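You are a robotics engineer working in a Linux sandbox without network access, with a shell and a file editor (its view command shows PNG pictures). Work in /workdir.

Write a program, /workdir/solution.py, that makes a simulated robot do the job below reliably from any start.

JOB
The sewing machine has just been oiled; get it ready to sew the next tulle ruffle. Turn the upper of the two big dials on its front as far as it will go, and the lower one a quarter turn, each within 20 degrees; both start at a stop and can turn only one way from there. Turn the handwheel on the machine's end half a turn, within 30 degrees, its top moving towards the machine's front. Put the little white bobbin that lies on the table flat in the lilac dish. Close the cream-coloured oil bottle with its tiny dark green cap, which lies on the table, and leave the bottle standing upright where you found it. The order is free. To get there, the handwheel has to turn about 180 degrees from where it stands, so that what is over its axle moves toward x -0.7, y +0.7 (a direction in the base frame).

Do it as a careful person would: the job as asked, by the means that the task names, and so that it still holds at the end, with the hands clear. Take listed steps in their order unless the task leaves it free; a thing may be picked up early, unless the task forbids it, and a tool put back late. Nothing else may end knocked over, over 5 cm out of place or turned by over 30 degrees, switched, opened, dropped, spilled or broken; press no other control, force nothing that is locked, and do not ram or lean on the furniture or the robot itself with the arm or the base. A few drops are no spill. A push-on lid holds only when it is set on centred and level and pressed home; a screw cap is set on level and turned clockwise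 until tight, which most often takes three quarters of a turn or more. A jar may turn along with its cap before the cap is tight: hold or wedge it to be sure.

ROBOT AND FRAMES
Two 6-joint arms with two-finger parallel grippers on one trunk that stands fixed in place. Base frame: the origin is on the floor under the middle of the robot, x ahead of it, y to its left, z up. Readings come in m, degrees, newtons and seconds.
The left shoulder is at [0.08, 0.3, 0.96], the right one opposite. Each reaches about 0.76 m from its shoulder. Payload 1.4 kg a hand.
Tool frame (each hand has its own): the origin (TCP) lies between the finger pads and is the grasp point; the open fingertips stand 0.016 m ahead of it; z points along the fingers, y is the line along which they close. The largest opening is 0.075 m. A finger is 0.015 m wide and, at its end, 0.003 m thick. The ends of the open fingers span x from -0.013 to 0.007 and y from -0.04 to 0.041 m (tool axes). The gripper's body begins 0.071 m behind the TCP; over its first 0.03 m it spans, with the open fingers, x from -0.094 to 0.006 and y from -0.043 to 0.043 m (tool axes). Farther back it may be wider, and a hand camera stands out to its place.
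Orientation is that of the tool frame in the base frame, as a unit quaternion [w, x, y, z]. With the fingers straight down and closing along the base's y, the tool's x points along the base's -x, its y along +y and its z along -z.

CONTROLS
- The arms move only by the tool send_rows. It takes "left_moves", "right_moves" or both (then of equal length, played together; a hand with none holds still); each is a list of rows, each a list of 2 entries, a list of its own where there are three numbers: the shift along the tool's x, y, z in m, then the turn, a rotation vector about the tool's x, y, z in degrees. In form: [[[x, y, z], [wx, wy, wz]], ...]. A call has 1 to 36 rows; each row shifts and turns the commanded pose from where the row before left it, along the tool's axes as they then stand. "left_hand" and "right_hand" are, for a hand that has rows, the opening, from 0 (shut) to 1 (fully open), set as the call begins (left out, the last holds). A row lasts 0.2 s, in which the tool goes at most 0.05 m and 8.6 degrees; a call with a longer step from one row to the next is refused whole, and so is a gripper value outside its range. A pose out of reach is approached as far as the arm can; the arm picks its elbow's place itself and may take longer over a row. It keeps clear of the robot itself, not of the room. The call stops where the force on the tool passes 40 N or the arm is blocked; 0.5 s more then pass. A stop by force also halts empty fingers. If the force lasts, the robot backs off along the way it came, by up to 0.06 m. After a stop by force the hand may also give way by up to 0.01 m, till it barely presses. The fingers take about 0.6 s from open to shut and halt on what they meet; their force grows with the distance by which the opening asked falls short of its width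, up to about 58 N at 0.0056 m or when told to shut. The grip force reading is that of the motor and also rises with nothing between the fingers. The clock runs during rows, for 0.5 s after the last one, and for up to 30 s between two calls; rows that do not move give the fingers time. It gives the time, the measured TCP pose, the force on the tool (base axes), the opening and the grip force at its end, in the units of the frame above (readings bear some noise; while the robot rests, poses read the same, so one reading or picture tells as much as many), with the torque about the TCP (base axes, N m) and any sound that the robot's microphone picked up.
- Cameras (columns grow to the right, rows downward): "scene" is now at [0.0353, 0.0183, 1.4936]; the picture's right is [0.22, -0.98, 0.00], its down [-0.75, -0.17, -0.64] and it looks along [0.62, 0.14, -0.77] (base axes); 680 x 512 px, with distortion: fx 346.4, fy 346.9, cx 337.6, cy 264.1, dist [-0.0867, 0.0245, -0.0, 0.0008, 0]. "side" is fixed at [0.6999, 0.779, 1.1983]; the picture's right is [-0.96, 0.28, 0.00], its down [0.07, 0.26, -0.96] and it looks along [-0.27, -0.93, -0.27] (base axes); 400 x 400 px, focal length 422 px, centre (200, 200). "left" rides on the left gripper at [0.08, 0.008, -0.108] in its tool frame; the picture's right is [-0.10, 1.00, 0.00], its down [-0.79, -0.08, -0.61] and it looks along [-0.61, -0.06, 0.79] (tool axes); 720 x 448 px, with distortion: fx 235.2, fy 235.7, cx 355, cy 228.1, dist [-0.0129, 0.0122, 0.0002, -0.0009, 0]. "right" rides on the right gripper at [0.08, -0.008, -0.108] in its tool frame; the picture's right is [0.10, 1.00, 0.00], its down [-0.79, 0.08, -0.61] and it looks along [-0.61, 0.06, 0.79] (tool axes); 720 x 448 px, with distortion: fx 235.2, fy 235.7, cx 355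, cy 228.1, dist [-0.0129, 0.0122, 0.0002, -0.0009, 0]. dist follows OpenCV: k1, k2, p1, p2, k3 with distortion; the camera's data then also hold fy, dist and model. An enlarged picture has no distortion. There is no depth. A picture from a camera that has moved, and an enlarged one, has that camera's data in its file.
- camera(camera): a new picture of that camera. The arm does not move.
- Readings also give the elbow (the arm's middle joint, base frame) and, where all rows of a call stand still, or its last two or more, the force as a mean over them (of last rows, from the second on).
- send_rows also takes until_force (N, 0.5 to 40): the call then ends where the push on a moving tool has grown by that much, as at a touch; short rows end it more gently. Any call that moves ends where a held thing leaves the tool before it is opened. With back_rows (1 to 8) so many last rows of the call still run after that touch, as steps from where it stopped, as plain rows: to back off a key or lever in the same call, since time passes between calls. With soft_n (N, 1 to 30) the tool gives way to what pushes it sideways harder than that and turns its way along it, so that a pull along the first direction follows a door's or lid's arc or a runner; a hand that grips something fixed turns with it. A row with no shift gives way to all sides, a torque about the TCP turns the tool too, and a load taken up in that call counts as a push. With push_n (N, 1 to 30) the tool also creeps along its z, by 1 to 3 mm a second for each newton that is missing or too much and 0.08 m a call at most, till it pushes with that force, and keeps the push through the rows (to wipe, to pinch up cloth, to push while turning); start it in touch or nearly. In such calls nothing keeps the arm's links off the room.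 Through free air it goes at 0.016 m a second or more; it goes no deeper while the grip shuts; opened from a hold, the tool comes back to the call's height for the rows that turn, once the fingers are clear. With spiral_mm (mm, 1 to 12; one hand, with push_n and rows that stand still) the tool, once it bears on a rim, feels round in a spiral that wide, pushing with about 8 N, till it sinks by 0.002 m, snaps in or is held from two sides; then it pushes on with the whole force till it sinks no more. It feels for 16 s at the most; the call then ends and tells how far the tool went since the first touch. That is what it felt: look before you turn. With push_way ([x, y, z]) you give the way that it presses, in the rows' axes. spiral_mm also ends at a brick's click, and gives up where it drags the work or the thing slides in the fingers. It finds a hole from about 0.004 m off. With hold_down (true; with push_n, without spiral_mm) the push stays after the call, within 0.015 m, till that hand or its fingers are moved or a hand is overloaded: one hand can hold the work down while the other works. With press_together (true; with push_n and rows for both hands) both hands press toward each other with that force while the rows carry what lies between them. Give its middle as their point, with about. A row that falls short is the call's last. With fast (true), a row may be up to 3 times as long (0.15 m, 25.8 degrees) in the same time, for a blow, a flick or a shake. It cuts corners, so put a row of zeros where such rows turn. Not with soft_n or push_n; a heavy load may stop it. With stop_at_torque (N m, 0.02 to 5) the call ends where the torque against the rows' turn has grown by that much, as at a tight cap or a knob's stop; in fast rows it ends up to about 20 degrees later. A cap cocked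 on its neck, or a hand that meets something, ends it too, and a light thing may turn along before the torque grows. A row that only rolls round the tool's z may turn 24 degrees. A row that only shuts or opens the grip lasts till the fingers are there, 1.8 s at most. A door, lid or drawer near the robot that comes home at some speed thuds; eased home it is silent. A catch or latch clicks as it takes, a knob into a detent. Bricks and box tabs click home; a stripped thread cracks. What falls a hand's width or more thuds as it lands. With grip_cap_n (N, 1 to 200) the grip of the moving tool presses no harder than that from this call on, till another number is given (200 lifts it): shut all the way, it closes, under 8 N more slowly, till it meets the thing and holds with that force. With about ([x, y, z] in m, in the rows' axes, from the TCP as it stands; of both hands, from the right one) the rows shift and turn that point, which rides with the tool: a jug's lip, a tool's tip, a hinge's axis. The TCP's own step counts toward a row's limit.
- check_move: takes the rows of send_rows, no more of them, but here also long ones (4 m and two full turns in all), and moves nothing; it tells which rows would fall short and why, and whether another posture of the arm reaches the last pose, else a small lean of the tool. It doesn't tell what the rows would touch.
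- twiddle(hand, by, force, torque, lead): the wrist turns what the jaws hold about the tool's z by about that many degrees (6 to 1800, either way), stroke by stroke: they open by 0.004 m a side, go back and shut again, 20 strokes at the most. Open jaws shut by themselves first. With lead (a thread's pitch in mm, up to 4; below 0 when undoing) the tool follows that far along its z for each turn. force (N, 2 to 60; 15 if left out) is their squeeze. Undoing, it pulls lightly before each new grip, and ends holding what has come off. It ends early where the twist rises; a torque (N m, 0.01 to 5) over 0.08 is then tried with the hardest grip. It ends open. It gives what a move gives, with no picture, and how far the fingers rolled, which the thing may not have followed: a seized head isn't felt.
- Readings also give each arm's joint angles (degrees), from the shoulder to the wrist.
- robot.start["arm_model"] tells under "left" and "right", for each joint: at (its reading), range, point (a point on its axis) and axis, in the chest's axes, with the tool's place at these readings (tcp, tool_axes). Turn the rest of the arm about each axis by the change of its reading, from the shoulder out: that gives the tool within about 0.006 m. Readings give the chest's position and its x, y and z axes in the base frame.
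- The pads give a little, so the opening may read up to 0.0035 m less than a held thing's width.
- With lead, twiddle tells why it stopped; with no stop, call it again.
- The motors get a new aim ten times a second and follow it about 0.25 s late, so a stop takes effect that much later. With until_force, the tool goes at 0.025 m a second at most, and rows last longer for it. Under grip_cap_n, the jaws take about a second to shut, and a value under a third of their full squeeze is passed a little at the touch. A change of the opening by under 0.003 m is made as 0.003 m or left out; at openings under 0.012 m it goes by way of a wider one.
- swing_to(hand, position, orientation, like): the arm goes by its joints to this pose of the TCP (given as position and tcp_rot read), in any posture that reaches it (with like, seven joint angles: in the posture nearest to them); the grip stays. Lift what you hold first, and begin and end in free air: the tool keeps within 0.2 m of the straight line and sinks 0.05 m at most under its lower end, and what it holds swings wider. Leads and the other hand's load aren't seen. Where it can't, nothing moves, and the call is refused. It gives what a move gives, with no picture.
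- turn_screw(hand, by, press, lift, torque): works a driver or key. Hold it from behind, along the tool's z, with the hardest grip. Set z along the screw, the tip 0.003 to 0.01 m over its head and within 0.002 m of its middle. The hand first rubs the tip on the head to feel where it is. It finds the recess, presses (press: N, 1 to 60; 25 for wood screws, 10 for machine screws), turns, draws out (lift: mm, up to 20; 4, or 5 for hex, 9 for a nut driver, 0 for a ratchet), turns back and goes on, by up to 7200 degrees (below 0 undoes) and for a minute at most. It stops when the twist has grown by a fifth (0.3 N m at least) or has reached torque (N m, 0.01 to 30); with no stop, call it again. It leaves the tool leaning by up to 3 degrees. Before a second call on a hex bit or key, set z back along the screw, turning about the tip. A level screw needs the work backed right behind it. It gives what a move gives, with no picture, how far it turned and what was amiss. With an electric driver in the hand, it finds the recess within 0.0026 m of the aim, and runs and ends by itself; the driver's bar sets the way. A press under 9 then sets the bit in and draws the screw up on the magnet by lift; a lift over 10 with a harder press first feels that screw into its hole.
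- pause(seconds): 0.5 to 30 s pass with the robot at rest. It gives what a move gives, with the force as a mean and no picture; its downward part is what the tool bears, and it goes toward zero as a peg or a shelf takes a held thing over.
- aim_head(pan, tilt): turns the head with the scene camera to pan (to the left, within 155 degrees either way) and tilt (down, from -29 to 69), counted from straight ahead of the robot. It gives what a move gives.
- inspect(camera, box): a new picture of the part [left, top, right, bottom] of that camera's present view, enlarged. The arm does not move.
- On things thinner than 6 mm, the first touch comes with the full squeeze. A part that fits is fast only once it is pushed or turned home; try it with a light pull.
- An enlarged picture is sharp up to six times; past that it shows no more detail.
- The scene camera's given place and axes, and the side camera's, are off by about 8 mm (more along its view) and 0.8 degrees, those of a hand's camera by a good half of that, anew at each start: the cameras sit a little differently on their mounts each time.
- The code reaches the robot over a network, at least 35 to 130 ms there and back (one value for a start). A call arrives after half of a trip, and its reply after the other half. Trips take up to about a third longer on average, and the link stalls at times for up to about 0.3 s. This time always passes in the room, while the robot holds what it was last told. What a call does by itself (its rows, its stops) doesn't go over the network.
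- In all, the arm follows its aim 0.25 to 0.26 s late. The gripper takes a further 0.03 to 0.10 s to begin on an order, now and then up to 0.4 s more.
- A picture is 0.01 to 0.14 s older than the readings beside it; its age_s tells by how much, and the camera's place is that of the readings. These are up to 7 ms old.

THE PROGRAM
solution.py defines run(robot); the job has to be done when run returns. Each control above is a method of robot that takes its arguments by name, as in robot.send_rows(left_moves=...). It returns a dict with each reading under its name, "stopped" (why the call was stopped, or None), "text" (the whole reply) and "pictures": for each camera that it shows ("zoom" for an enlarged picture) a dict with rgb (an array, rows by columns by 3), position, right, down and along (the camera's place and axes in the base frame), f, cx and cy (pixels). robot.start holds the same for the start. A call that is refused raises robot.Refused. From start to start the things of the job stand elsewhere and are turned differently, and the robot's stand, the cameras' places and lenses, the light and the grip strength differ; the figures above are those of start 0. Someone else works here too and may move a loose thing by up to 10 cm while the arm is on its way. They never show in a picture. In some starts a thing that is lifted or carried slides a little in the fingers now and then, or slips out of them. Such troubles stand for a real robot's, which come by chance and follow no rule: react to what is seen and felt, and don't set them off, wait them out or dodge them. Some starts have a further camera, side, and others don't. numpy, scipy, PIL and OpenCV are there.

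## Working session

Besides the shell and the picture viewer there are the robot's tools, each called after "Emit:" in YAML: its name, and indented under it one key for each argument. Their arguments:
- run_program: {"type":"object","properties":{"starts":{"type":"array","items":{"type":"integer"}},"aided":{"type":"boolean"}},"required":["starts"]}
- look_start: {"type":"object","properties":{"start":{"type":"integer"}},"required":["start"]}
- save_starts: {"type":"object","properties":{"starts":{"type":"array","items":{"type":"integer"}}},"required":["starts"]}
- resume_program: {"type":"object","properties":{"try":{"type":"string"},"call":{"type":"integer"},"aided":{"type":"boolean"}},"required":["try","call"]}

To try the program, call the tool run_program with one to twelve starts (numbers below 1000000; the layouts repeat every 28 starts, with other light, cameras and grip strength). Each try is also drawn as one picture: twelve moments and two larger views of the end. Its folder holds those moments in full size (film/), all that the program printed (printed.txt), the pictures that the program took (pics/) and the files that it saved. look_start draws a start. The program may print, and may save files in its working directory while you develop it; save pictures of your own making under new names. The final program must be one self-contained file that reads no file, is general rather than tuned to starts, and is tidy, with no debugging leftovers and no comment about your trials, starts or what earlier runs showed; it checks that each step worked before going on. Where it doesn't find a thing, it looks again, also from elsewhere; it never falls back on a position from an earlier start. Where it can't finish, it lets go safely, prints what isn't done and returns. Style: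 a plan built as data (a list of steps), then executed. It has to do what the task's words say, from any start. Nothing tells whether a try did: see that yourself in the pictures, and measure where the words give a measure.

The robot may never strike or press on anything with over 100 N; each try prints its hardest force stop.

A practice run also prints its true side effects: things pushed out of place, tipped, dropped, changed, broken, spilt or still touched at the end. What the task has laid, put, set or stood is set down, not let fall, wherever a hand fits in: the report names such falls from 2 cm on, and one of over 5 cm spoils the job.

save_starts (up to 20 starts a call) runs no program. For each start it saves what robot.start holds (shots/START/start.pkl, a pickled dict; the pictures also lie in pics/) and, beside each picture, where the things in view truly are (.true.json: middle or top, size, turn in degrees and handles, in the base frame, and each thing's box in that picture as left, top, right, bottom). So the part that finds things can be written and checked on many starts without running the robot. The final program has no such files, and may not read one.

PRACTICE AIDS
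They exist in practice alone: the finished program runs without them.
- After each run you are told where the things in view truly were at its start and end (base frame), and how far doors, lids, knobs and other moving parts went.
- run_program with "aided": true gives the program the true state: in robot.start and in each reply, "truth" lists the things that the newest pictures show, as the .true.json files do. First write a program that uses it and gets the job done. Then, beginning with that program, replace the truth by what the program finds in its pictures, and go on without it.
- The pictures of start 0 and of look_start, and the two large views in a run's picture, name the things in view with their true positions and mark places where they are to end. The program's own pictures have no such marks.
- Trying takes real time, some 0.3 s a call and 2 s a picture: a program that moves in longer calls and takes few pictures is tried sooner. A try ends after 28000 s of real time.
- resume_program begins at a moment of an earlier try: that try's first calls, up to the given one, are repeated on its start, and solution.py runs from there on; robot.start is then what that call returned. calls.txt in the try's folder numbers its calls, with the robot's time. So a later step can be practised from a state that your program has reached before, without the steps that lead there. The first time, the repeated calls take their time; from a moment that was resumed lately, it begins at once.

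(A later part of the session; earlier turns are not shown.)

```bash
cd /workdir && cat src/p1_base.py
```

```text
"""Get a freshly oiled sewing machine ready: two dials, the handwheel, a bobbin and a bottle cap.

Lengths are in metres and angles in degrees. The head camera surveys the table, the hand
cameras are registered against that survey, and every step is measured again after it is done.
"""
import heapq
from contextlib import suppress
from dataclasses import dataclass, replace
from functools import cached_property

import cv2
import numpy as np
from scipy import ndimage
from scipy.optimize import least_squares
from scipy.spatial.transform import Rotation

UP = np.array([0.0, 0.0, 1.0])
TABLE = 0.75
WORKSPACE = np.array([0.42, 0.08, TABLE])
FINGERTIP = np.array([0.0, 0.0, 0.016])
FULL_OPENING = 0.075


class Trouble(Exception):
    """A step did not go as planned; the message says what was seen or felt."""


class Stopped(Trouble):
    """The robot ended a move early."""


# ---------------------------------------------------------------- geometry

def unit(v):
    v = np.asarray(v, float)
    return v / np.linalg.norm(v, axis=-1, keepdims=True)


def turn(axis, degrees):
    """Rotation matrices about one axis, for one angle or an array of them."""
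    degrees = np.asarray(degrees, float)
    vectors = degrees.reshape(-1, 1) * unit(axis)
    return Rotation.from_rotvec(vectors, degrees=True).as_matrix().reshape(degrees.shape + (3, 3))


def rotation_vector(matrix):
    flat = Rotation.from_matrix(matrix.reshape(-1, 3, 3)).as_rotvec(degrees=True)
    return flat.reshape(matrix.shape[:-1])


def rotation_matrix(vector):
    return Rotation.from_rotvec(vector, degrees=True).as_matrix()


def apply(matrices, vectors):
    return np.einsum('...ij,...j->...i', matrices, vectors)


def pointing(heading, dip, roll=0.0):
    """Tool axes for fingers that point along a heading, dipped below level, camera underneath."""
    level = np.array([[0.0, 0.0, 1.0], [0.0, 1.0, 0.0], [-1.0, 0.0, 0.0]])
    return turn(UP, heading) @ turn([0, 1, 0], dip) @ turn([1, 0, 0], roll) @ level


def ring(radius, count=24, first=0.0, last=360.0):
    angles = np.radians(np.linspace(first, last, count, endpoint=False))
    return radius * np.stack([np.cos(angles), np.sin(angles), np.zeros(count)], -1)


def grid(*axes):
    return np.stack(np.meshgrid(*axes, indexing='ij'), -1).reshape(-1, len(axes))


def wrap(degrees):
    return (degrees + 180.0) % 360.0 - 180.0


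def minimise(misses, x, slack=1.0, step=0.03):
    """Least squares from x on that gives little weight to misses beyond the slack."""
    def slopes(x):
        return np.transpose([misses(x + nudge) - misses(x - nudge) for nudge in step * np.eye(len(x))]) / (2 * step)

    return least_squares(misses, x, slopes, loss='cauchy', f_scale=slack, max_nfev=40).x


# ---------------------------------------------------------------- pictures

def blur(image, sigma):
    return cv2.GaussianBlur(np.asarray(image, np.float32), (0, 0), sigma)


@dataclass
class View:
    """A picture with its camera; the columns of axes are right, down and along."""
    rgb: np.ndarray
    position: np.ndarray
    axes: np.ndarray
    focal: np.ndarray
    centre: np.ndarray
    distortion: np.ndarray

    @classmethod
    def of(cls, picture):
        axes = np.array([picture[name] for name in ('right', 'down', 'along')], float).T
        return cls(np.asarray(picture['rgb']), np.array(picture['position'], float),
                   Rotation.from_matrix(axes).as_matrix(),
                   np.array([picture['f'], picture.get('fy', picture['f'])], float),
                   np.array([picture['cx'], picture['cy']], float),
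                   np.array(picture.get('dist', np.zeros(5)), float))

    @property
    def size(self):
        return np.array(self.rgb.shape[1::-1])

    @cached_property
    def smooth(self):
        return blur(self.rgb, 0.7)

    @cached_property
    def wood(self):
        """The colour of the table's wood."""
        pixels = self.smooth[::3, ::3].reshape(-1, 3) + 4
        red, green, blue = pixels.T
        wood = pixels[(red > 1.2 * green) & (green > 1.2 * blue) & (red > 40)]
        return np.median(wood, 0) if len(wood) > 300 else np.percentile(pixels, 90, axis=0) * [0.68, 0.5, 0.325]

    @cached_property
    def tones(self):
        """Coolness, pinkness and lightness of each pixel, as logarithms relative to the table's wood."""
        relative = np.log((self.smooth + 4) / self.wood)
        return (relative @ [[-1, 1, 0], [0, -2, 1], [1, 1, 0]]).astype(np.float32)

    @cached_property
    def edges(self):
        """Sharp edges as unit vectors at twice the angle of their normals; soft shading and grain give little."""
        down, right = np.gradient(blur(self.rgb, 1.0) - blur(self.rgb, 3.0), axis=(0, 1))
        power = np.sum(right ** 2 + down ** 2, -1, keepdims=True)
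        return np.stack([right ** 2 - down ** 2, 2 * right * down], -1).sum(2) / (power + 4 * np.median(power) + 0.05)

    def _bend(self, xy):
        k1, k2, p1, p2, k3 = self.distortion
        x, y = xy[..., 0], xy[..., 1]
        r2 = np.minimum(x * x + y * y, 4.0)
        radial = k1 * r2 + k2 * r2 ** 2 + k3 * r2 ** 3
        return np.stack([x * radial + 2 * p1 * x * y + p2 * (r2 + 2 * x * x),
                         y * radial + p1 * (r2 + 2 * y * y) + 2 * p2 * x * y], -1)

    def project(self, points):
        local = (np.asarray(points) - self.position) @ self.axes
        xy = local[..., :2] / np.maximum(local[..., 2:], 1e-3)
        if self.distortion.any():
            xy = xy + self._bend(xy)
        return self.centre + self.focal * xy

    def rays(self, pixels):
        seen = xy = (np.asarray(pixels, float) - self.centre) / self.focal
        for _ in range(8):
            xy = seen - self._bend(xy)
        return unit(np.concatenate([xy, np.ones_like(xy[..., :1])], -1) @ self.axes.T)

    def at_height(self, pixels, height):
        rays = self.rays(pixels)
        return self.position + rays * (height - self.position[2]) / rays[..., 2:]

    def shows(self, points, margin=0):
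        pixels = self.project(points)
        return np.all((pixels >= margin) & (pixels <= self.size - 1 - margin), -1)

    def towards(self, point):
        """Two directions across the line of sight to a point, and the one along it."""
        sight = unit(point - self.position)
        sideways = unit(np.cross(sight, UP))
        return np.array([sideways, np.cross(sight, sideways), sight])

    def pixel_size(self, point):
        return (point - self.position) @ self.axes[:, 2] / self.focal[0]

    def sample(self, image, points, outside=0.0):
        """Values of an image of this view where the points appear."""
        pixels = self.project(points)
        flat = pixels.reshape(-1, 2).T[::-1]
        planes = image[..., None] if image.ndim == 2 else image
        values = [ndimage.map_coordinates(planes[..., k], flat, np.float32, order=1, cval=outside)
                  for k in range(planes.shape[2])]
        return np.stack(values, -1).reshape(pixels.shape[:-1] + image.shape[2:])

    def moved(self, shift, rotation):
        return replace(self, position=self.position + shift, axes=rotation @ self.axes)

    def box_around(self, point, span):
        half = max(span / 2 / self.pixel_size(point), 12)
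        middle = np.clip(self.project(point), 8, self.size - 8)
        corners = np.clip([middle - half, middle + half], 0, self.size)
        return [int(v) for v in corners.ravel()]


# ---------------------------------------------------------------- arms

class Arm:
    """One arm, moved in joint space.

    The cameras measure its errors: an offset between each motor's reading and its joint, and a shift
    between the robot's frame and the one the head sees. Poses given and taken are corrected for both.
    """
    JOINTS = [0, 1, 3, 4, 5, 6]
    PLAY = np.array([0.15, 0.5, 0.3, 0.15, 0.2, 0.15])
    STIFFNESS = np.array([1.4, 1.4, 1.4, 0.175, 0.175, 0.175])
    MOBILITY = np.array([1.0, 0.5, 1.0, 1.5, 1.0, 0.3])
    DOUBT = np.array([0.7, 0.7, 0.7, 2.0, 2.0, 2.0, 0.012, 0.012, 0.012])

    def __init__(self, robot, side):
        self.robot, self.side, self.reading = robot, side, robot.start
        model = robot.start['arm_model'][side]
        chest = np.array(robot.start['chest position'])
        self.zero = np.array(model['at'])[self.JOINTS]
        self.limits = np.array(model['range'])[self.JOINTS]
        self.pivots = np.array(model['point'])[self.JOINTS] + chest
        self.spindles = unit(np.array(model['axis'])[self.JOINTS])
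        self.tcp = np.array(model['tcp']) + chest
        self.tool = Rotation.from_matrix(np.array(model['tool_axes']).T).as_matrix()
        self.offset, self.shift = np.zeros(6), np.zeros(3)
        self.aim = self.motors
        point, axes = self.forward(self.aim)
        camera = View.of(robot.start['pictures'][side])
        self.mount = replace(camera, position=(camera.position - point) @ axes, axes=axes.T @ camera.axes)
        self.mount_error = np.zeros(3)

    def chain(self, joints):
        """Tool point, tool axes, joint pivots and joint spindles for any array of joint angles."""
        joints = np.asarray(joints, float)
        axes, shift = np.eye(3), np.broadcast_to(self.shift, joints.shape[:-1] + (3,))
        pivots, spindles = [], []
        for k in range(6):
            pivots.append(apply(axes, self.pivots[k]) + shift)
            spindles.append(np.broadcast_to(apply(axes, self.spindles[k]), shift.shape))
            axes = axes @ turn(self.spindles[k], joints[..., k] - self.zero[k])
            shift = pivots[k] - apply(axes, self.pivots[k])
        return apply(axes, self.tcp) + shift, axes @ self.tool, np.stack(pivots, -2), np.stack(spindles, -2)

    def forward(self, joints):
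        return self.chain(joints)[:2]

    def linearise(self, joints, point, axes):
        """The Jacobian (per degree) and the remaining shift and turn (radians) to a pose."""
        at, facing, pivots, spindles = self.chain(joints)
        columns = np.concatenate([np.cross(spindles, at[..., None, :] - pivots), spindles], -1)
        twist = np.radians(rotation_vector(axes @ np.swapaxes(facing, -1, -2)))
        return np.radians(np.swapaxes(columns, -1, -2)), np.concatenate([point - at, twist], -1)

    def inverse(self, point, axes, seed=None):
        """Joint angles for any array of poses, and whether each is reached with room to spare."""
        shape = np.broadcast_shapes(np.shape(point)[:-1], np.shape(axes)[:-2])
        joints = np.broadcast_to([0, 25, 100, 0, 90, 0] if seed is None else seed, shape + (6,))
        scale = np.array([1, 1, 1, 0.2, 0.2, 0.2])
        for _ in range(25):
            jacobian, error = self.linearise(joints, point, axes)
            jacobian, error = jacobian * scale[:, None], error * scale
            miss = np.linalg.norm(error, axis=-1)
            if miss.max() < 2e-5:
                break
            across = np.swapaxes(jacobian, -1, -2)
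            step = np.linalg.solve(across @ jacobian + 2e-8 * np.eye(6), across @ error[..., None])[..., 0]
            step /= np.maximum(1, np.abs(step).max(-1, keepdims=True) / 25)
            joints = np.clip(joints + step, *(self.limits.T + self.offset))
        return joints, (miss < 5e-4) & self.allowed(joints)

    def allowed(self, joints, slack=0.0):
        """Whether postures keep off the joint limits and the stretched elbow and folded wrist."""
        low = np.maximum(self.limits[:, 0] + 3, [-180, -180, 30, -180, 14, -180])
        high = np.minimum(self.limits[:, 1] - 3, [180, 180, 165, 180, 166, 180])
        motors = joints - self.offset
        return np.all((motors >= low - slack) & (motors <= high + slack), -1)

    def read(self, name):
        return np.array(self.reading[f'{self.side}_{name}'])

    @property
    def motors(self):
        """The motors' angles, refined with the finer reading of the tool's pose."""
        joints = self.read('joint angles')[self.JOINTS]
        axes = Rotation.from_quat(np.roll(self.read('tcp_rot'), -1)).as_matrix()
        jacobian, error = self.linearise(joints, self.read('position') + self.shift, axes)
        weight = 1 / np.array([5e-5, 5e-5, 5e-5, 1e-3, 1e-3, 1e-3])
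        system = np.vstack([jacobian * weight[:, None], np.eye(6) / 0.03])
        return joints + np.linalg.lstsq(system, np.r_[error * weight, np.zeros(6)], rcond=None)[0]

    @property
    def joints(self):
        return self.motors + self.offset

    @property
    def point(self):
        return self.forward(self.joints)[0]

    @property
    def axes(self):
        return self.forward(self.joints)[1]

    @property
    def width(self):
        return float(self.read('gripper_width'))

    def anchor(self):
        """Set the commanded pose to where the tool is, so that it is known exactly."""
        self.aim = self.motors
        point, axes = self.forward(self.aim)
        self.reading = self.robot.swing_to(
            hand=self.side, position=(point - self.shift).tolist(), like=self.read('joint angles').tolist(),
            orientation=np.roll(Rotation.from_matrix(axes).as_quat(), 1).tolist())

    def command(self, aims, opening=None, **options):
        """Send one row for each set of motor angles."""
        for first in range(0, len(aims), 36):
            points, axes = self.forward(np.vstack([self.aim, aims[first:first + 36]]))
            back = np.swapaxes(axes[:-1], -1, -2)
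            rows = np.stack([apply(back, np.diff(points, axis=0)), rotation_vector(back @ axes[1:])], 1)
            options[f'{self.side}_moves'] = rows.tolist()
            if opening is not None:
                options[f'{self.side}_hand'] = float(np.clip(opening / FULL_OPENING, 0, 1))
            self.reading = self.robot.send_rows(**options)
            self.aim = np.array(aims[first:first + 36][-1])
            if self.reading['stopped']:
                reason = self.reading['stopped']
                self.anchor()
                raise Stopped(f'the {self.side} arm was stopped ({reason})')

    def steer(self, aims, speed=0.2, **options):
        """Run through a list of motor angles at an even pace that eases in and out."""
        aims = np.vstack([self.aim, aims])
        dense = np.concatenate([np.linspace(a, b, 8, endpoint=False) for a, b in zip(aims, aims[1:])] + [aims[-1:]])
        points, axes = self.forward(dense)
        twist = np.linalg.norm(rotation_vector(np.swapaxes(axes[:-1], -1, -2) @ axes[1:]), axis=-1)
        effort = np.max([np.linalg.norm(np.diff(points, axis=0), axis=-1), twist * 0.0055,
                         np.abs(np.diff(dense, axis=0)).max(-1) * 0.004], 0)
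        rows = np.r_[0, np.cumsum(effort + 1e-9)] / (0.2 * speed)
        pace = np.r_[0.5, np.ones(max(int(np.ceil(rows[-1] - 1)), 0)), 0.4, 0.1]
        marks = np.cumsum(pace) / pace.sum() * rows[-1]
        self.command(np.stack([np.interp(marks, rows, column) for column in dense.T], -1), **options)

    def follow(self, path, speed=0.2, **options):
        """Follow true joint angles, leading each motor by the play in its joint."""
        path = np.atleast_2d(path) - self.offset
        steps = np.diff(np.vstack([self.motors, path]), axis=0)
        lead, aims = self.aim - self.motors, []
        for target, step in zip(path, steps):
            lead = np.clip(lead + 4 * step, -self.PLAY, self.PLAY)
            aims.append(target + lead)
        self.steer(aims, speed, **options)

    def trail(self, points, axes):
        """Joint angles along a run of close poses, each solved from the one before."""
        path = [self.joints]
        for point, facing in zip(points, axes):
            joints, _ = self.inverse(point, facing, path[-1])
            if (np.linalg.norm(self.forward(joints)[0] - point) > 0.003 or np.abs(joints - path[-1]).max() > 25
                    or not self.allowed(joints, slack=10)):
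                raise Trouble(f'the {self.side} arm cannot reach {np.round(point, 3)}')
            path.append(joints)
        return np.array(path[1:])

    def line(self, point, axes=None):
        """Joint angles along the straight line from the present pose to another."""
        start, facing = self.forward(self.joints)
        twist = rotation_vector((facing if axes is None else axes) @ facing.T)
        count = int(max(np.linalg.norm(point - start) / 0.01, np.linalg.norm(twist) / 5)) + 1
        share = np.arange(1, count + 1)[:, None] / count
        return self.trail(start + share * (point - start), rotation_matrix(share * twist) @ facing)

    def slide(self, point, axes=None, speed=0.08, **options):
        self.follow(self.line(point, axes), speed, **options)

    def settle(self, point, tolerance=0.001, tries=8):
        """Creep onto a point, favouring the joints that have the least play to take up."""
        tolerance = np.broadcast_to(tolerance, 3)
        play = self.PLAY.copy()
        for _ in range(tries):
            jacobian, error = self.linearise(self.joints, point, self.axes)
            if np.linalg.norm(error[:3] / tolerance) < 1:
                break
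            before, mobility = self.motors, self.MOBILITY
            for _ in range(3):
                step = mobility * (np.linalg.pinv(jacobian[:3] * mobility) @ error[:3])
                slack = np.maximum(play - np.sign(step) * (self.aim - before), 0)
                mobility = self.MOBILITY / (1 + slack / 0.4)
            push = step + np.sign(step) * np.minimum(slack, 5 * np.abs(step))
            self.command([self.aim + push / 2, self.aim + push, self.aim + push])
        return point - self.point

    def bearing(self, joints, force, tip):
        """Motor angles at which a point of the tool, held in this posture, pushes with a force."""
        point, axes, pivots, spindles = self.chain(joints)
        torques = np.cross(spindles, point + axes @ tip - pivots) @ force
        return joints - self.offset + torques / self.STIFFNESS

    def grip(self, opening, force=None):
        """Set the opening and wait for the fingers."""
        options = {} if force is None else {'grip_cap_n': force}
        self.command([self.aim] * 5, opening, **options)

    def expected_view(self, joints=None):
        point, axes = self.forward(self.joints if joints is None else joints)
        return replace(self.mount, position=point + axes @ (self.mount.position + self.mount_error),
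                       axes=axes @ self.mount.axes)

    def look(self, point=None, span=None):
        """A picture from the hand, enlarged around a point if one is given, with its true camera."""
        if point is None:
            picture = self.robot.camera(camera=self.side)['pictures'][self.side]
        else:
            box = self.expected_view().box_around(point, span)
            picture = self.robot.inspect(camera=self.side, box=box)['pictures']['zoom']
        view = View.of(picture)
        (read_point, read_axes), (point, axes) = self.forward(self.motors), self.forward(self.joints)
        place = (view.position + self.shift - read_point) @ read_axes + self.mount_error
        return replace(view, position=point + axes @ place, axes=axes @ read_axes.T @ view.axes)

    def calibrate(self, view, fitted):
        """Correct the errors in the likeliest way, given a hand view and where its camera has proved to be."""
        rotation = fitted.axes @ view.axes.T
        point, axes = fitted.position + rotation @ (self.point - view.position), rotation @ self.axes
        jacobian, error = self.linearise(self.joints, point, axes)
        effects = np.hstack([jacobian, np.eye(6, 3)]) * self.DOUBT
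        self.offset = self.offset + (self.DOUBT * (np.linalg.pinv(effects) @ error))[:6]
        self.shift = self.shift + point - self.point
```

```bash
cd /workdir && cat src/p2_see.py src/p3_things.py
```

```text
# ---------------------------------------------------------------- calibration

def fingertip_error(view, point, axes, width):
    """How far the hand camera sits from its given place, from the outlines of the open fingers."""
    corner, pitch = np.array([0.006, 0.0, 0.016]), 1e-4
    camera = (view.position - point) @ axes
    sight = unit((corner - camera) * [1, 0, 1])
    upward = np.array([sight[2], 0, -sight[0]])
    across, along = np.arange(-0.012, 0.012, pitch), np.arange(0.01, -0.014, -pitch)
    found = []
    for sign in (-1, 1):
        outward = np.array([0, sign, 0])
        patch = corner + (width / 2 + across[None, :, None]) * outward + along[:, None, None] * upward
        grey = view.sample(view.rgb.mean(2), point + patch @ axes.T, 255)
        finger, backdrop = np.percentile(grey[-40:], 15), np.percentile(grey[:40], 30)
        labels, count = ndimage.label(grey < (finger + backdrop) / 2)
        if backdrop < 1.2 * finger or not count:
            return None
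        outline = labels == np.bincount(labels.ravel())[1:].argmax() + 1
        top = outline.any(1).argmax()
        if not 0 < top < len(along) - 20:
            return None
        inner = outline[top + 10:top + 20].argmax(1).mean()
        found.append(corner + (width / 2 + across[0] + inner * pitch) * outward + along[top] * upward)
    span = found[1] - found[0]
    error = corner - camera - (np.mean(found, 0) - camera) * width / np.linalg.norm(span)
    return error if abs(span @ upward) < 0.003 and np.linalg.norm(error) < 0.015 else None


def wood_grain(view, points):
    """The table's grain as seen from above, with even contrast, and where it is visible."""
    colour = view.sample(view.rgb, points) + 4
    red, green, blue = np.moveaxis(blur(colour, 1), -1, 0)
    wood = ndimage.binary_erosion((red > 1.3 * blue) & (red > 1.1 * green) & (red > 25), iterations=2)
    level = np.log(colour[..., 0] + colour[..., 1])

    def mean(image, sigma):
        return blur(image * wood, sigma) / (blur(wood, sigma) + 1e-3)

    detail = mean(level, 1) - mean(level, 5)
    return (wood * detail / np.sqrt(mean(detail ** 2, 8) + 1e-5)).astype(np.float32), wood


def register(view, reference):
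    """Correct a hand view's camera so that it sees the table's grain where the reference does."""
    xs, ys, half = np.arange(0.08, 0.85, 0.0015), np.arange(-0.3, 0.5, 0.0015), 18
    points = grid(xs, ys, [TABLE]).reshape(len(xs), len(ys), 3)
    known, known_wood = wood_grain(reference, points)
    fitted = view
    for reach, slack in ((32, 6.0), (8, 1.5), (4, 1.0)):
        seen, seen_wood = wood_grain(fitted, points)
        padded = np.pad(known, reach)
        pixels, places = [], []
        for i, j in grid(np.arange(half, len(xs) - half, 14), np.arange(half, len(ys) - half, 14)):
            patch = np.s_[i - half:i + half + 1, j - half:j + half + 1]
            if seen_wood[patch].mean() < 0.6 or known_wood[patch].mean() < 0.3:
                continue
            around = padded[i - half:i + half + 2 * reach + 1, j - half:j + half + 2 * reach + 1]
            match = cv2.matchTemplate(around, seen[patch], cv2.TM_CCORR_NORMED)
            a, b = np.unravel_index(match.argmax(), match.shape)
            if match[a, b] > 0.5 and 0 < min(a, b) and max(a, b) < 2 * reach:
                lines = np.array([match[a - 1:a + 2, b], match[a, b - 1:b + 2]])
                peak = [a, b] + (lines[:, 2] - lines[:, 0]) / (2 * lines @ [-1, 2, -1] + 1e-9)
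                pixels.append(fitted.project(points[i, j]))
                places.append(points[i, j] + np.r_[peak - reach, 0] * 0.0015)
        if len(places) < 12:
            return None

        def misses(x):
            moved = view.moved(x[:3] / 1000, rotation_matrix(x[3:]))
            return 1000 * (moved.at_height(pixels, TABLE) - places)[:, :2]

        x = np.r_[1000 * (fitted.position - view.position), rotation_vector(fitted.axes @ view.axes.T)]
        for scale in (3 * slack, slack):
            x = minimise(lambda x: np.r_[misses(x).ravel(), x[:3] / 15, x[3:] / 4], x, scale)
        fitted = view.moved(x[:3] / 1000, rotation_matrix(x[3:]))
    agreeing = np.linalg.norm(misses(x), axis=1) < 1.5
    return fitted if agreeing.sum() >= 15 and agreeing.mean() > 0.6 else None


# ---------------------------------------------------------------- round things

@dataclass(frozen=True)
class Colour:
    """Ranges of coolness, pinkness and lightness, as logarithms relative to the table's wood."""
    coolness: tuple
    pinkness: tuple
    lightness: tuple

    def likeness(self, view):
        low, high = np.array([self.coolness, self.pinkness, self.lightness], np.float32).T
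        depth = np.minimum(view.tones - low, high - view.tones) / np.float32([0.16, 0.1, 0.25])
        return np.clip(depth.min(-1) + 0.5, 0, 1)


WOOD = Colour((-0.6, 0.35), (-0.2, 0.3), (-1.2, 0.8))
WHITE = Colour((0.5, 1.1), (-0.08, 0.26), (0.1, 2.0))
LILAC = Colour((0.5, 1.2), (0.21, 0.7), (-0.5, 0.9))
CREAM = Colour((0.25, 0.68), (-0.25, 0.1), (0.15, 2.0))
GREEN = Colour((0.35, 1.5), (-1.0, -0.04), (-2.8, 0.1))
DARK = Colour((-3.0, 3.0), (-3.0, 3.0), (-5.0, 0.1))
BLACK = Colour((0.4, 1.3), (-0.1, 0.4), (-3.0, -0.3))


@dataclass(frozen=True)
class Shape:
    """A round thing: its colours, its radius at some heights, and rings that show a telltale colour."""
    name: str
    colours: tuple
    profile: tuple
    telltales: tuple

    def edge(self, eye):
        """Points and outward normals of the outline seen from a place, in axes near, sideways and along."""
        radii, heights = np.array([(0, self.profile[0][1]), *self.profile, (0, self.profile[-1][1])]).T
        spread = radii[:-1] * np.diff(heights) + np.diff(radii) * (eye[2] - heights[:-1])
        bearings = np.arccos(np.clip(spread / (np.diff(heights) * eye[0] + 1e-12), -1, 1))
        knots = np.stack([np.repeat(radii, 2)[1:-1], np.repeat(heights, 2)[1:-1], np.repeat(bearings, 2)], -1)
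        radius, height, bearing = np.concatenate(np.linspace(knots[:-1], knots[1:], 60, False, axis=1)).T
        points = np.stack([radius * np.cos(bearing), radius * np.sin(bearing), height], -1)
        sights = unit(eye - points)
        normals = np.cross(np.diff(points, axis=0), sights[1:])
        lengths = np.cumsum(np.linalg.norm(normals, axis=1) * (points[1:, 1] > 1e-6))
        chosen = np.searchsorted(lengths, np.arange(0.5, lengths[-1] / self.spacing) * self.spacing)
        points, normals = points[chosen], unit(normals[chosen])
        rays = points[:, None] + np.linspace(-3, 3, 60)[:, None] * self.radius * sights[chosen, None]
        inside = np.interp(rays[..., 2], heights, radii, 0, 0) - np.linalg.norm(rays[..., :2], axis=-1)
        visible = inside.max(1) < 0.01 * self.radius
        return [np.vstack([half[visible], half[visible] * [1, -1, 1]]) for half in (points, normals)]

    @property
    def spacing(self):
        return self.radius / 8

    @property
    def radius(self):
        return max(radius for radius, _ in self.profile)

    @property
    def middle(self):
        return (self.profile[0][1] + self.profile[-1][1]) / 2

    def outline(self, foot, axis, eye):
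        """Points and outward normals of the outline, for any array of places."""
        side = unit(np.cross(axis, eye - foot))
        axes = np.stack(np.broadcast_arrays(np.cross(side, axis), side, axis), -2)
        points, normals = self.edge(apply(axes, eye - foot).reshape(-1, 3).mean(0))
        return foot[..., None, :] + points @ axes, normals @ axes


BOBBIN = Shape('bobbin', (WHITE,), ((0.0101, 0.0), (0.0101, 0.0118)), ((DARK, 0.0005, 0.0118), (WHITE, 0.007, 0.0118)))
DISH = Shape('dish', (LILAC,), ((0.034, 0.021), (0.034, 0.021)), ((LILAC, 0.028, 0.021),))
SAUCER = Shape('saucer', (WHITE,), ((0.073, 0.027), (0.073, 0.027)), ((WHITE, 0.05, 0.027),))
BOTTLE = Shape('oil bottle', (CREAM, WHITE, GREEN),
               ((0.0215, 0.0), (0.0215, 0.0982), (0.0196, 0.1053), (0.0105, 0.1121), (0.0105, 0.1225), (0.0051, 0.1256), (0.0017, 0.137)),
               ((CREAM, 0.012, 0.108), (GREEN, 0.02, 0.018)))
CAP = Shape('cap', (GREEN,), ((0.0067, 0.0), (0.0049, 0.0113), (0.004, 0.015)), ((GREEN, 0.002, 0.011),))


def contrast(view, shape, feet):
    """How well an upright shape stands out from the wood at each of some places, from 0 to 1."""
    like = np.max([colour.likeness(view) for colour in shape.colours], 0)
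    around = WOOD.likeness(view)
    apart = np.maximum(around, 0.4 * (1 - like))
    points, normals = shape.outline(feet, UP, view.position)
    gaps = np.maximum(np.array([0.12, 0.35]) * shape.radius, view.pixel_size(feet.reshape(-1, 3).mean(0)))
    return np.mean([view.sample(like * (1 - around / 2), points - gap * normals)
                    * view.sample(apart, points + gap * normals, 0.4) for gap in gaps], (0, -1))


def search(view, shape):
    """The likeliest place of an upright shape's foot on the table, by its colours, and its score."""
    stride = max(int(0.1 * shape.radius / np.linalg.norm(view.position - WORKSPACE) * view.focal[0]), 1)
    level = shape.telltales[0][2]
    pixels = grid(*(np.arange(0, size, stride) for size in view.size))
    feet = view.at_height(pixels, TABLE + level) - level * UP
    feet = feet[(np.linalg.norm(feet - WORKSPACE, axis=1) < 0.5) & (view.rays(pixels)[:, 2] < 0)]
    scores = np.ones(len(feet))
    for colour, radius, level in shape.telltales:
        seen = view.sample(colour.likeness(view), feet[:, None] + ring(radius, 8) + level * UP).mean(1)
        scores *= np.minimum(seen / (0.2 if shape.radius > radius > 0.9 * shape.radius else 0.8), 1)
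        feet, scores = feet[scores > 0.3], scores[scores > 0.3]
    if not len(feet):
        return None, 0.0
    scores *= np.concatenate([contrast(view, shape, part) for part in np.array_split(feet, len(feet) // 4000 + 1)])
    return feet[scores.argmax()], scores.max()


def strongest_edges(view, points, normals, reach):
    """Pixels of the sharpest change of colour across an outline, and how sharp it is."""
    steps = np.linspace(-reach, reach, 25)
    colours = view.sample(view.smooth, points[:, None] + steps[:, None] * normals[:, None], np.nan)
    slopes = np.nan_to_num(np.linalg.norm(colours[:, 2:] - colours[:, :-2], axis=-1))
    peaks = np.maximum(slopes - 0.7 * slopes.max(1, keepdims=True), 0)
    peaks *= np.abs(np.arange(23) - slopes.argmax(1)[:, None]) <= 3
    shifts = peaks @ steps[1:-1] / (peaks.sum(1) + 1e-9)
    return view.project(points + shifts[:, None] * normals), slopes.max(1)


def edge_match(view, points, normals, shifts, slack):
    """How much of an outline lies on edges that run its way, give or take some pixels, for each of some shifts."""
    right, down = unit(view.project(points + 1e-4 * normals) - view.project(points)).T
    edges = view.sample(blur(view.edges, slack), points + shifts[:, None])
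    return (edges[..., 0] @ (right ** 2 - down ** 2) + edges[..., 1] @ (2 * right * down)) / len(points)


def trace(view, shape, foot, freedom, axis=UP, tilt=0.0, hidden=lambda points: np.False_):
    """Fit a shape to the edges in a view; it may shift by up to the rows of freedom and tilt by some degrees.

    Returns the foot, the axis and how well the visible outline matches, from 0 to 1.
    """
    pixel, pivot = view.pixel_size(foot + 1.6 * shape.middle * axis), 1.6 * shape.middle * axis

    def pose(x):
        rotation = rotation_matrix(x[3:] * tilt)
        return foot + x[:3] @ freedom + pivot - rotation @ pivot, rotation

    def outline(x):
        place, rotation = pose(x)
        points, normals = shape.outline(place, rotation @ axis, view.position)
        shown = view.shows(points, 3) & ~hidden(points)
        return points[shown], normals[shown]

    def refine(x):
        for reach in np.maximum(np.array([0.08, 0.05, 0.05]) * shape.radius, 3 * pixel):
            (place, rotation), (points, normals) = pose(x), outline(x)
            if len(points) < 10:
                return 0.0, x
            pixels, sharpness = strongest_edges(view, points, normals, reach)
            seen = sharpness >= 0.08 * np.percentile(sharpness, 80)
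            ways = unit(view.project(points + 1e-4 * normals) - view.project(points)) * 3 * pixel / reach

            def misses(x, local=(points - place) @ rotation):
                place, rotation = pose(x)
                return np.r_[np.sum((view.project(place + local @ rotation.T) - pixels) * ways, -1)[seen], x / 2]

            x = minimise(misses, x, step=0.003)
        return edge_match(view, *outline(x), np.zeros((1, 3)), 1.0)[0], x

    points, normals = outline(np.zeros(6))
    if len(points) < 10:
        return foot, axis, 0.0
    pitch = max(0.06 * shape.radius / pixel, 1.5)
    counts = [round(np.abs(view.project(points + way) - view.project(points)).max() / pitch) for way in freedom]
    tries = grid(*(np.arange(-count, count + 1) / max(count, 1) for count in counts))
    matches = edge_match(view, points, normals, tries @ freedom, pitch / 2).reshape(2 * np.array(counts) + 1)
    order = np.argsort(-matches.max((0, 1)))[:4]
    starts = [tries.reshape(-1, 2 * counts[2] + 1, 3)[matches[..., depth].argmax(), depth] for depth in order]
    match, x = max((refine(np.r_[start, 0, 0, 0]) for start in starts), key=lambda result: result[0])
    place, rotation = pose(x)
    return place, rotation @ axis, match
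```

```bash
cd /workdir && cat src/p4_machine.py src/p5_room.py
```

```text
# ---------------------------------------------------------------- the sewing machine

@dataclass
class Frame:
    """A place with its axes. The machine's stands on the floor under the handwheel: front, end, up."""
    origin: np.ndarray
    axes: np.ndarray

    def at(self, local):
        return self.origin + np.asarray(local) @ self.axes.T

    def local(self, points):
        return (points - self.origin) @ self.axes


def lettering(*strokes):
    """Points along pen strokes on the machine's front, given as sideways and upward mm in turn."""
    points = []
    for stroke in strokes:
        corners = np.reshape(stroke, (-1, 2))
        lengths = np.r_[0, np.cumsum(np.linalg.norm(np.diff(corners, axis=0), axis=1))]
        marks = np.linspace(0, lengths[-1], int(lengths[-1]) + 2)
        points.append(np.stack([0 * marks] + [np.interp(marks, lengths, column) for column in corners.T], -1))
    return np.vstack(points) / 1000


@dataclass(eq=False)
class Knob:
    """A turning control in the machine's frame, with the ink on its face at angle zero.

    The fingers take it across a width, that deep behind its face: by its rib if the width is small, else by its rim.
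    """
    name: str
    centre: np.ndarray
    axis: np.ndarray
    width: float
    depth: float
    ink: np.ndarray

    @property
    def ribbed(self):
        return self.width < 0.01

    @property
    def opening(self):
        return 0.02 if self.ribbed else FULL_OPENING

    def marks(self, angle):
        return self.centre + self.ink @ np.swapaxes(turn(self.axis, angle), -1, -2)


FRONT, END = np.eye(3)[:2]
UPPER_DIAL = Knob('upper dial', np.array([0.0867, -0.069, 0.971]), FRONT, 0.058, 0.012, lettering(
    [-1.9, 21.4, 0.5, 22.8, 0.5, 16.6], [-2, 16.6, 2.6, 16.6],
    [17.2, 12.4, 18.5, 12.7, 19.7, 11.8, 20.1, 10.4, 19.4, 9.3, 18, 9.3, 15.5, 10.2, 13.4, 10.3, 15.3, 6.4],
    [15.8, -6.7, 14.5, -7.1, 13.8, -8.6, 14, -10.2, 15.2, -10.7, 16.7, -10.2, 17.2, -11.7, 18.5, -12.2,
     19.8, -11.2, 20.1, -9.8, 19.4, -8.9],
    [-2.5, -17.8, 2.7, -17.8, -0.8, -22.7, -1.1, -16.1]))
LOWER_DIAL = Knob('lower dial', np.array([0.0892, -0.066, 0.873]), FRONT, 0.007, 0.004, lettering(
    [0, 20, 0, 28.5], [16.7, 2.8, 19.6, -3, 22.7, 2.9, 25.6, -3, 28.5, 2.8],
    [-2.5, -20, -2.5, -21.5, 3.3, -22.8, -2.5, -24, -2.5, -28.4]))
HANDWHEEL = Knob('handwheel', np.array([0.0, 0.03, 0.964]), END, 0.074, 0.021, grid([0], [-0.0007], np.linspace(0.019, 0.029, 9)))
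DIALS = UPPER_DIAL, LOWER_DIAL
WHEEL_RIM = Shape('handwheel', (WHITE,), ((0.0361, -0.029), (0.037, -0.0124), (0.0321, -0.0049), (0.0151, -0.0011)), ())
LABELS = np.vstack([
    [0.0671, -0.069, 1.005] + lettering(
        [-7.6, 8.3, -7.6, 5.3, -5.6, 5.3], [-2.4, 8.2, -4.5, 8.2, -4.5, 5.3, -2.3, 5.3],
        [-1.2, 5.2, -1.2, 8.2, 1.2, 5.2, 1.2, 8.2], [5, 8, 2.7, 7.8, 2.7, 5.7, 5.2, 5.5], [6.2, 8.2, 8.8, 8.2],
        [7.5, 8.2, 7.5, 5.2], [9.9, 8.3, 9.9, 5.2], [12.3, 8.3, 12.3, 5.2], [1.3, 3.2, 3.6, 3.2, 2.4, 1.2]),
    [0.0671, -0.066, 0.92] + lettering(
        [-4.2, 6.6, -6.6, 6.5, -4.1, 4.2, -6.7, 3.8], [-3.1, 6.8, -0.2, 6.8], [-1.7, 6.8, -1.7, 3.4],
        [0.9, 7, 0.9, 3.4], [2, 6.8, 4.9, 6.8], [3.5, 6.8, 3.5, 3.4], [8.8, 6.4, 6, 6.4, 6, 4, 8.8, 4],
        [10.2, 7, 10.2, 3.4], [13, 7, 13, 3.4], [2, 1.8, 4.4, 1.8, 3.2, -0.3])])
PANEL = np.array([0.08, -0.068, 0.93])
SWITCH = np.array([0.044, 0.005, 0.861])
FRONT_HEADING = 135.0


def match_patches(view, patches, origins, axes):
    """How well all patches of a model, each a colour with points, match at each of some origins."""
    scores = np.ones(len(origins))
    for likeness, points in patches:
        alive = scores > 0.02
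        scores[alive] *= view.sample(likeness, origins[alive, None] + points @ axes.T).mean(1)
    return scores


def search_machine(view):
    """The machine's rough frame, from its white end face with the black switch, and the match."""
    black, white = BLACK.likeness(view), WHITE.likeness(view)
    patches = [(black, SWITCH + grid([-0.003, 0.003], [0], [-0.008, 0.008])),
               (white, SWITCH + grid([-0.018, 0.018], [-0.004], [-0.025, 0.0, 0.025])),
               (white, grid([-0.04, 0.0, 0.04], [0.0], [0.835, 0.9, 1.0])),
               (white, grid([0.067], [-0.02, -0.1, -0.2, -0.3], [0.985])),
               (WOOD.likeness(view), grid([0.02, 0.04], [0.02, 0.035], [TABLE]))]
    switches = view.at_height(np.argwhere(black * blur(white, 0.015 / view.pixel_size(WORKSPACE)) > 0.2)[:, ::-1], SWITCH[2])
    switches = switches[np.linalg.norm(switches[:, :2], axis=1) < 1.1]
    best, frame = 0.0, None
    for heading in FRONT_HEADING + np.arange(-12, 13, 4):
        axes = turn(UP, heading)
        scores = match_patches(view, patches, switches - axes @ SWITCH, axes) * (1 - abs(heading - FRONT_HEADING) / 100)
        if len(scores) and scores.max() > best:
            best, frame = scores.max(), Frame(switches[scores.argmax()] - axes @ SWITCH, axes)
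    return frame, best


def search_sprays(view, machine):
    """Frames of the spray bottles beside the machine, from their white heads; x is the way they spray."""
    white = blur(WHITE.likeness(view), 0.002 / view.pixel_size(WORKSPACE))
    patches = [(white, grid([-0.03, -0.01, 0.01, 0.02], [0], [0.965, 0.983])),
               (white, grid([0.035], [0], [0.967, 0.98])), (white, grid([-0.036], [0], [0.95, 0.965])),
               (white, grid([-0.013], [0], [0.94, 0.92, 0.9, 0.88])),
               (1 - white, grid([-0.05], [0], [0.95, 0.965, 0.98])), (1 - white, grid([0.047], [0], [0.965, 0.98])),
               (1 - white, grid([-0.036], [0], [0.997])), (1 - white, grid([-0.04], [0], [0.93])),
               (1 - white / 2, grid([-0.025, 0.0, 0.025], [0], [0.997])),
               (1 - white, grid([0.04, 0.05], [0], [0.94, 0.95]))]
    origins = machine.at(grid(np.arange(-0.25, 0.3, 0.002), np.arange(0.06, 0.45, 0.002), [0.0]))
    headings = np.arange(0, 360, 10)
    scores = np.array([match_patches(view, patches, origins, turn(UP, heading)) for heading in headings])
    found = []
    while scores.max() > 0.45:
        k, best = np.unravel_index(scores.argmax(), scores.shape)
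        found.append(Frame(origins[best], turn(UP, headings[k])))
        scores[:, np.linalg.norm(origins - origins[best], axis=1) < 0.055] = 0
    return found


def inkiness(view, near):
    """For each pixel, how much darker it is than the light ground around it, if it is part of a thin line."""
    pixel = 1000 * view.pixel_size(near)
    red = blur(view.rgb[..., 0], max(0.6, 0.15 / pixel))
    brush = cv2.getStructuringElement(cv2.MORPH_ELLIPSE, (int(3.5 / pixel) | 1,) * 2)
    paper = cv2.morphologyEx(red, cv2.MORPH_CLOSE, brush)
    return (1 - red / (paper + 1)) * (paper > 0.3 * np.percentile(red, 90))


def read_knob(view, machine, knob, slack=0.0005):
    """A knob's angle from the ink on it, and by what share that beats any quite different angle."""
    centre, angles = machine.at(knob.centre), np.arange(360.0)
    ink = blur(np.clip(inkiness(view, centre) - 0.06, 0, 0.25), slack / view.pixel_size(centre))
    matches = view.sample(ink, machine.at(knob.marks(angles))).mean(1)
    angle = angles[matches.argmax()]
    return angle, 1 - (matches[np.abs(wrap(angles - angle)) > 25].max() + 0.002) / (matches.max() + 0.002)


def fit_panel(view, machine, reach):
    """Fit the print around the dials: the machine's frame, the dials' angles and each part's match."""
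    middle = machine.at(PANEL)
    pixel, ink = 1000 * view.pixel_size(middle), inkiness(view, middle)
    ink = ink > np.clip(0.45 * np.percentile(ink, 99.7), 0.15, 0.25)
    outside, inside = (ndimage.distance_transform_edt(mask) * pixel for mask in (~ink, ink))
    distance = blur(outside + np.maximum(0.4 - inside, 0), 0.25 / pixel)
    nearness = np.exp(-outside ** 2 / 4.5)
    steps, angles = np.arange(-reach, reach + 1e-6, 0.0015), np.arange(0, 360, 8)
    shifts = grid(steps, steps, [-0.6 * reach, 0, 0.6 * reach]) @ view.towards(middle)

    def inked(local):
        return view.sample(nearness, machine.at(local) + shifts.reshape(-1, *[1] * (local.ndim - 1), 3)).mean(-1)

    scores = inked(LABELS[::3]) - 0.5 * inked(LABELS[::3] + 0.009 * UP)
    best = np.argsort(-scores)[:300]
    shifts, scores, turns = shifts[best], scores[best], []
    for dial in DIALS:
        matches = inked(dial.marks(angles)[:, ::2])
        scores += matches.max(1) - np.median(matches, 1)
        turns.append(angles[matches.argmax(1)])

    def frame(x):
        axes = rotation_matrix(x[3:6]) @ machine.axes
        return Frame(middle + x[:3] / 1000 - axes @ PANEL, axes)

    def misses(x):
        parts = [LABELS] + [dial.marks(angle) for dial, angle in zip(DIALS, x[6:])]
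        return [view.sample(distance, frame(x).at(part), 5.0) for part in parts]

    x = np.r_[1000 * shifts[scores.argmax()], 0, 0, 0, np.array(turns)[:, scores.argmax()]]
    for slack in (1.5, 0.6, 0.6):
        x = minimise(lambda x: np.r_[np.concatenate(misses(x)), x[:3] / 15, x[3:6] / 4], x, slack)
        x[6:] = [read_knob(view, frame(x), dial, slack / 1000)[0] for dial in DIALS]
    return frame(x), x[6:], np.array([np.mean(part < 1.0) for part in misses(x)])


# ---------------------------------------------------------------- keeping clear

BASE = Frame(np.zeros(3), np.eye(3))
PARKED = {'left': np.array([-50.0, -35, 145, -20, 90, 0]), 'right': np.array([-10.0, -35, 145, -20, 90, 0])}
FINGER_BALLS = np.array([
    (0.002, 0.012, 0.004), (0.002, 0.0, 0.004), (-0.008, 0.0, 0.004), (0.001, -0.015, 0.006), (-0.02, -0.015, 0.006),
    (0.0, -0.035, 0.009), (-0.02, -0.035, 0.009), (-0.04, -0.035, 0.009), (-0.005, -0.058, 0.013),
    (-0.03, -0.058, 0.013), (-0.055, -0.058, 0.013), (-0.085, -0.062, 0.01)])
HAND_BALLS = np.array(
    [(x, y, -0.085, 0.018) for x in (-0.01, -0.044, -0.078) for y in (-0.028, 0.028)]
    + [(-0.044, 0.0, z, 0.033) for z in (-0.11, -0.14, -0.17)]
    + [(x, 0.0, -0.122, 0.01) for x in (0.01, 0.035, 0.06)])


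@dataclass
class Block:
    """A box in a frame, with its edges along z rounded."""
    frame: Frame
    low: tuple
    high: tuple
    rounding: float = 0.0

    def distance(self, points):
        local = self.frame.local(points)
        beyond = np.maximum(self.low - local, local - self.high)
        flat = beyond[..., :2] + self.rounding
        sideways = np.linalg.norm(np.maximum(flat, 0), axis=-1) + np.minimum(flat.max(-1), 0) - self.rounding
        return (np.hypot(np.maximum(sideways, 0), np.maximum(beyond[..., 2], 0))
                + np.minimum(np.maximum(sideways, beyond[..., 2]), 0))


class Heap:
    """The black cloth in front of the machine, taken to rise from its edge towards its middle."""

    def __init__(self, view, machine):
        self.corner, self.pitch = np.array([0.0, -0.3]), 0.005
        points = grid(*(start + self.pitch * np.arange(220) for start in self.corner), [TABLE + 0.01]).reshape(220, 220, 3)
        front, end, _ = np.moveaxis(machine.local(points), -1, 0)
        black = (blur(view.sample(BLACK.likeness(view), points), 1.5) > 0.4) & (front > 0.1) & (end < 0.05) & (points[..., 0] > 0.2)
        labels, _ = ndimage.label(ndimage.binary_fill_holes(ndimage.binary_closing(black, iterations=3)))
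        cloth = labels == np.bincount(labels.ravel(), minlength=2)[1:].argmax() + 1
        self.inside = self.pitch * (ndimage.distance_transform_edt(cloth) - ndimage.distance_transform_edt(~cloth))

    def distance(self, points):
        cells = np.moveaxis((points[..., :2] - self.corner) / self.pitch, -1, 0)
        inside = ndimage.map_coordinates(self.inside, cells, order=1, mode='nearest')
        above = points[..., 2] - TABLE - np.clip(0.015 + 0.6 * inside, 0.015, 0.105)
        return np.where(inside > 0, above, np.hypot(inside, np.maximum(above, 0)))


def post(foot, radius, height, axes=np.eye(3)):
    return Block(Frame(foot, axes), (-radius, -radius, 0), (radius, radius, height), radius)


def machine_blocks(machine):
    def knob(control, radius, depth, proud):
        axis = machine.axes @ control.axis
        axes = np.stack([UP, np.cross(axis, UP), axis], 1)
        return [post(machine.at(control.centre) - depth * axis, radius, depth + proud, axes)]

    return {'machine': [Block(machine, (-0.06, -0.38, TABLE), (0.067, 0.0, 1.022), 0.01),
                        Block(machine, (-0.07, -0.38, TABLE), (0.09, 0.003, 0.828), 0.01),
                        Block(machine, (-0.045, -0.38, 1.0), (0.045, -0.01, 1.04)),
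                        Block(machine, (-0.045, -0.2, 1.0), (-0.01, -0.085, 1.1)),
                        Block(machine, (0.035, 0.0, 0.845), (0.053, 0.009, 0.877))],
            UPPER_DIAL.name: knob(UPPER_DIAL, 0.029, 0.02, 0.005),
            LOWER_DIAL.name: knob(LOWER_DIAL, 0.037, 0.022, 0.005),
            HANDWHEEL.name: knob(HANDWHEEL, 0.037, 0.03, 0.0)}


def spray_blocks(frame):
    return [Block(frame, (-0.04, -0.04, TABLE), (0.014, 0.04, 0.89), 0.026),
            Block(frame, (-0.033, -0.028, 0.89), (0.007, 0.028, 0.93), 0.019),
            Block(frame, (-0.043, -0.014, 0.92), (0.042, 0.014, 0.982), 0.005)]


def body_balls(arm, joints, width):
    """Centres and radii of balls that cover the fingers (first), the hand and the forearm."""
    x, z, radius = np.repeat(FINGER_BALLS, 2, 0).T
    fingers = np.stack([x, np.tile([-1, 1], len(FINGER_BALLS)) * (width / 2 + radius), z, radius], -1)
    hand = np.vstack([fingers, HAND_BALLS, np.r_[arm.mount.position + [0.007, 0, -0.01], 0.021]])
    point, axes, pivots, spindles = arm.chain(joints)
    outward = np.sign(np.sum(spindles[..., 4, :] * (pivots[..., 4, :] - pivots[..., 5, :]), -1, keepdims=True))
    forearm = [pivots[..., 3, :] + share * (pivots[..., 2, :] - pivots[..., 3, :]) for share in (0, 0.25, 0.5, 0.75, 1)]
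    links = np.stack([pivots[..., 4, :] + 0.025 * outward * spindles[..., 4, :]] + forearm, -2)
    centres = point[..., None, :] + hand[:, :3] @ np.swapaxes(axes, -1, -2)
    return np.concatenate([centres, links], -2), np.r_[hand[:, 3], 0.04, [0.045] * 5]


class Room:
    """What the arms must keep clear of, by name, and ways around it."""

    def __init__(self):
        self.blocks = {'table': [Block(BASE, (0.1, -0.6, 0.0), (1.5, 1.5, TABLE))],
                       'stand': [Block(BASE, (-0.3, -0.45, 0.0), (0.125, 0.45, 0.87))]}

    def distance(self, points, skip=()):
        return np.min([block.distance(points) for name, blocks in self.blocks.items() if name not in skip
                       for block in blocks], 0)

    def clearance(self, arm, joints, width=None, touch=()):
        """The gap to the nearest obstacle in each posture; the fingers' ends may meet those in touch."""
        centres, radii = body_balls(arm, joints, arm.width if width is None else width)
        gaps = np.concatenate([self.distance(centres[..., :16, :], touch), self.distance(centres[..., 16:, :])], -1)
        return (gaps - radii).min(-1)

    def way_out(self, arm, joints):
        """Postures in which an arm gets ever more room, from a given one on."""
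        steps = grid(*[[-1, 0, 1]] * 6)
        steps = 3 * unit(steps[np.isin(np.abs(steps).sum(1), (1, 2))])
        way, gap = [joints], self.clearance(arm, joints)
        while gap < 0.045 and len(way) < 13:
            options = way[-1] + steps
            gaps = self.clearance(arm, options) - ~arm.allowed(options, slack=10)
            way.append(options[gaps.argmax()])
            gap = gaps.max()
        return way[:0:-2]

    def route(self, arm, goal, margin=0.025):
        """Postures to pass through on the shortest clear way to a goal, the goal included."""
        ends = np.array([arm.joints, goal])
        points, axes = arm.forward(ends)
        end_gaps = self.clearance(arm, ends)
        nodes = [ends, [PARKED[arm.side]]]
        for end, point, facing in zip(ends, points, axes):
            ways = grid([0, 0.04, 0.1, 0.18], [0, 0.04, 0.1, 0.2])[1:] @ [-facing[:, 2], UP]
            joints, reached = arm.inverse(point + ways, facing, end)
            nodes += [joints[reached], *self.way_out(arm, end)]
        nodes = np.vstack(nodes)
        nodes = np.vstack([nodes, [nodes[0] + share * (nodes[1] - nodes[0]) + lift
                                   for share in (0.3, 0.7) for lift in ([0, -20, 0, 0, 0, 0], [0, -30, 20, 0, 0, 0])]])

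        def clear(a, b):
            path = np.linspace(a, b, int(np.abs(a - b).max() / 1.5) + 3)
            away = np.linalg.norm(arm.forward(path)[0][:, None] - points, axis=-1)
            needed = np.minimum((end_gaps - 0.003 + 0.08 * away).min(1), margin)
            return np.all(self.clearance(arm, path) >= needed)

        queue, settled = [(0.0, 0.0, [0])], set()
        while queue:
            _, cost, way = heapq.heappop(queue)
            if way[-1] in settled or len(way) > 1 and not clear(nodes[way[-2]], nodes[way[-1]]):
                continue
            if way[-1] == 1:
                return nodes[way[1:]]
            settled.add(way[-1])
            for k in set(range(len(nodes))) - settled:
                further = cost + 10 + np.linalg.norm(nodes[k] - nodes[way[-1]])
                heapq.heappush(queue, (further + np.linalg.norm(nodes[k] - goal), further, way + [k]))
        if margin > 0.01:
            return self.route(arm, goal, 0.005)
        raise Trouble(f'the {arm.side} arm has no clear way')

    def travel(self, arm, goal, speed=0.2):
        for joints in self.route(arm, goal):
            arm.follow(joints, speed)
```

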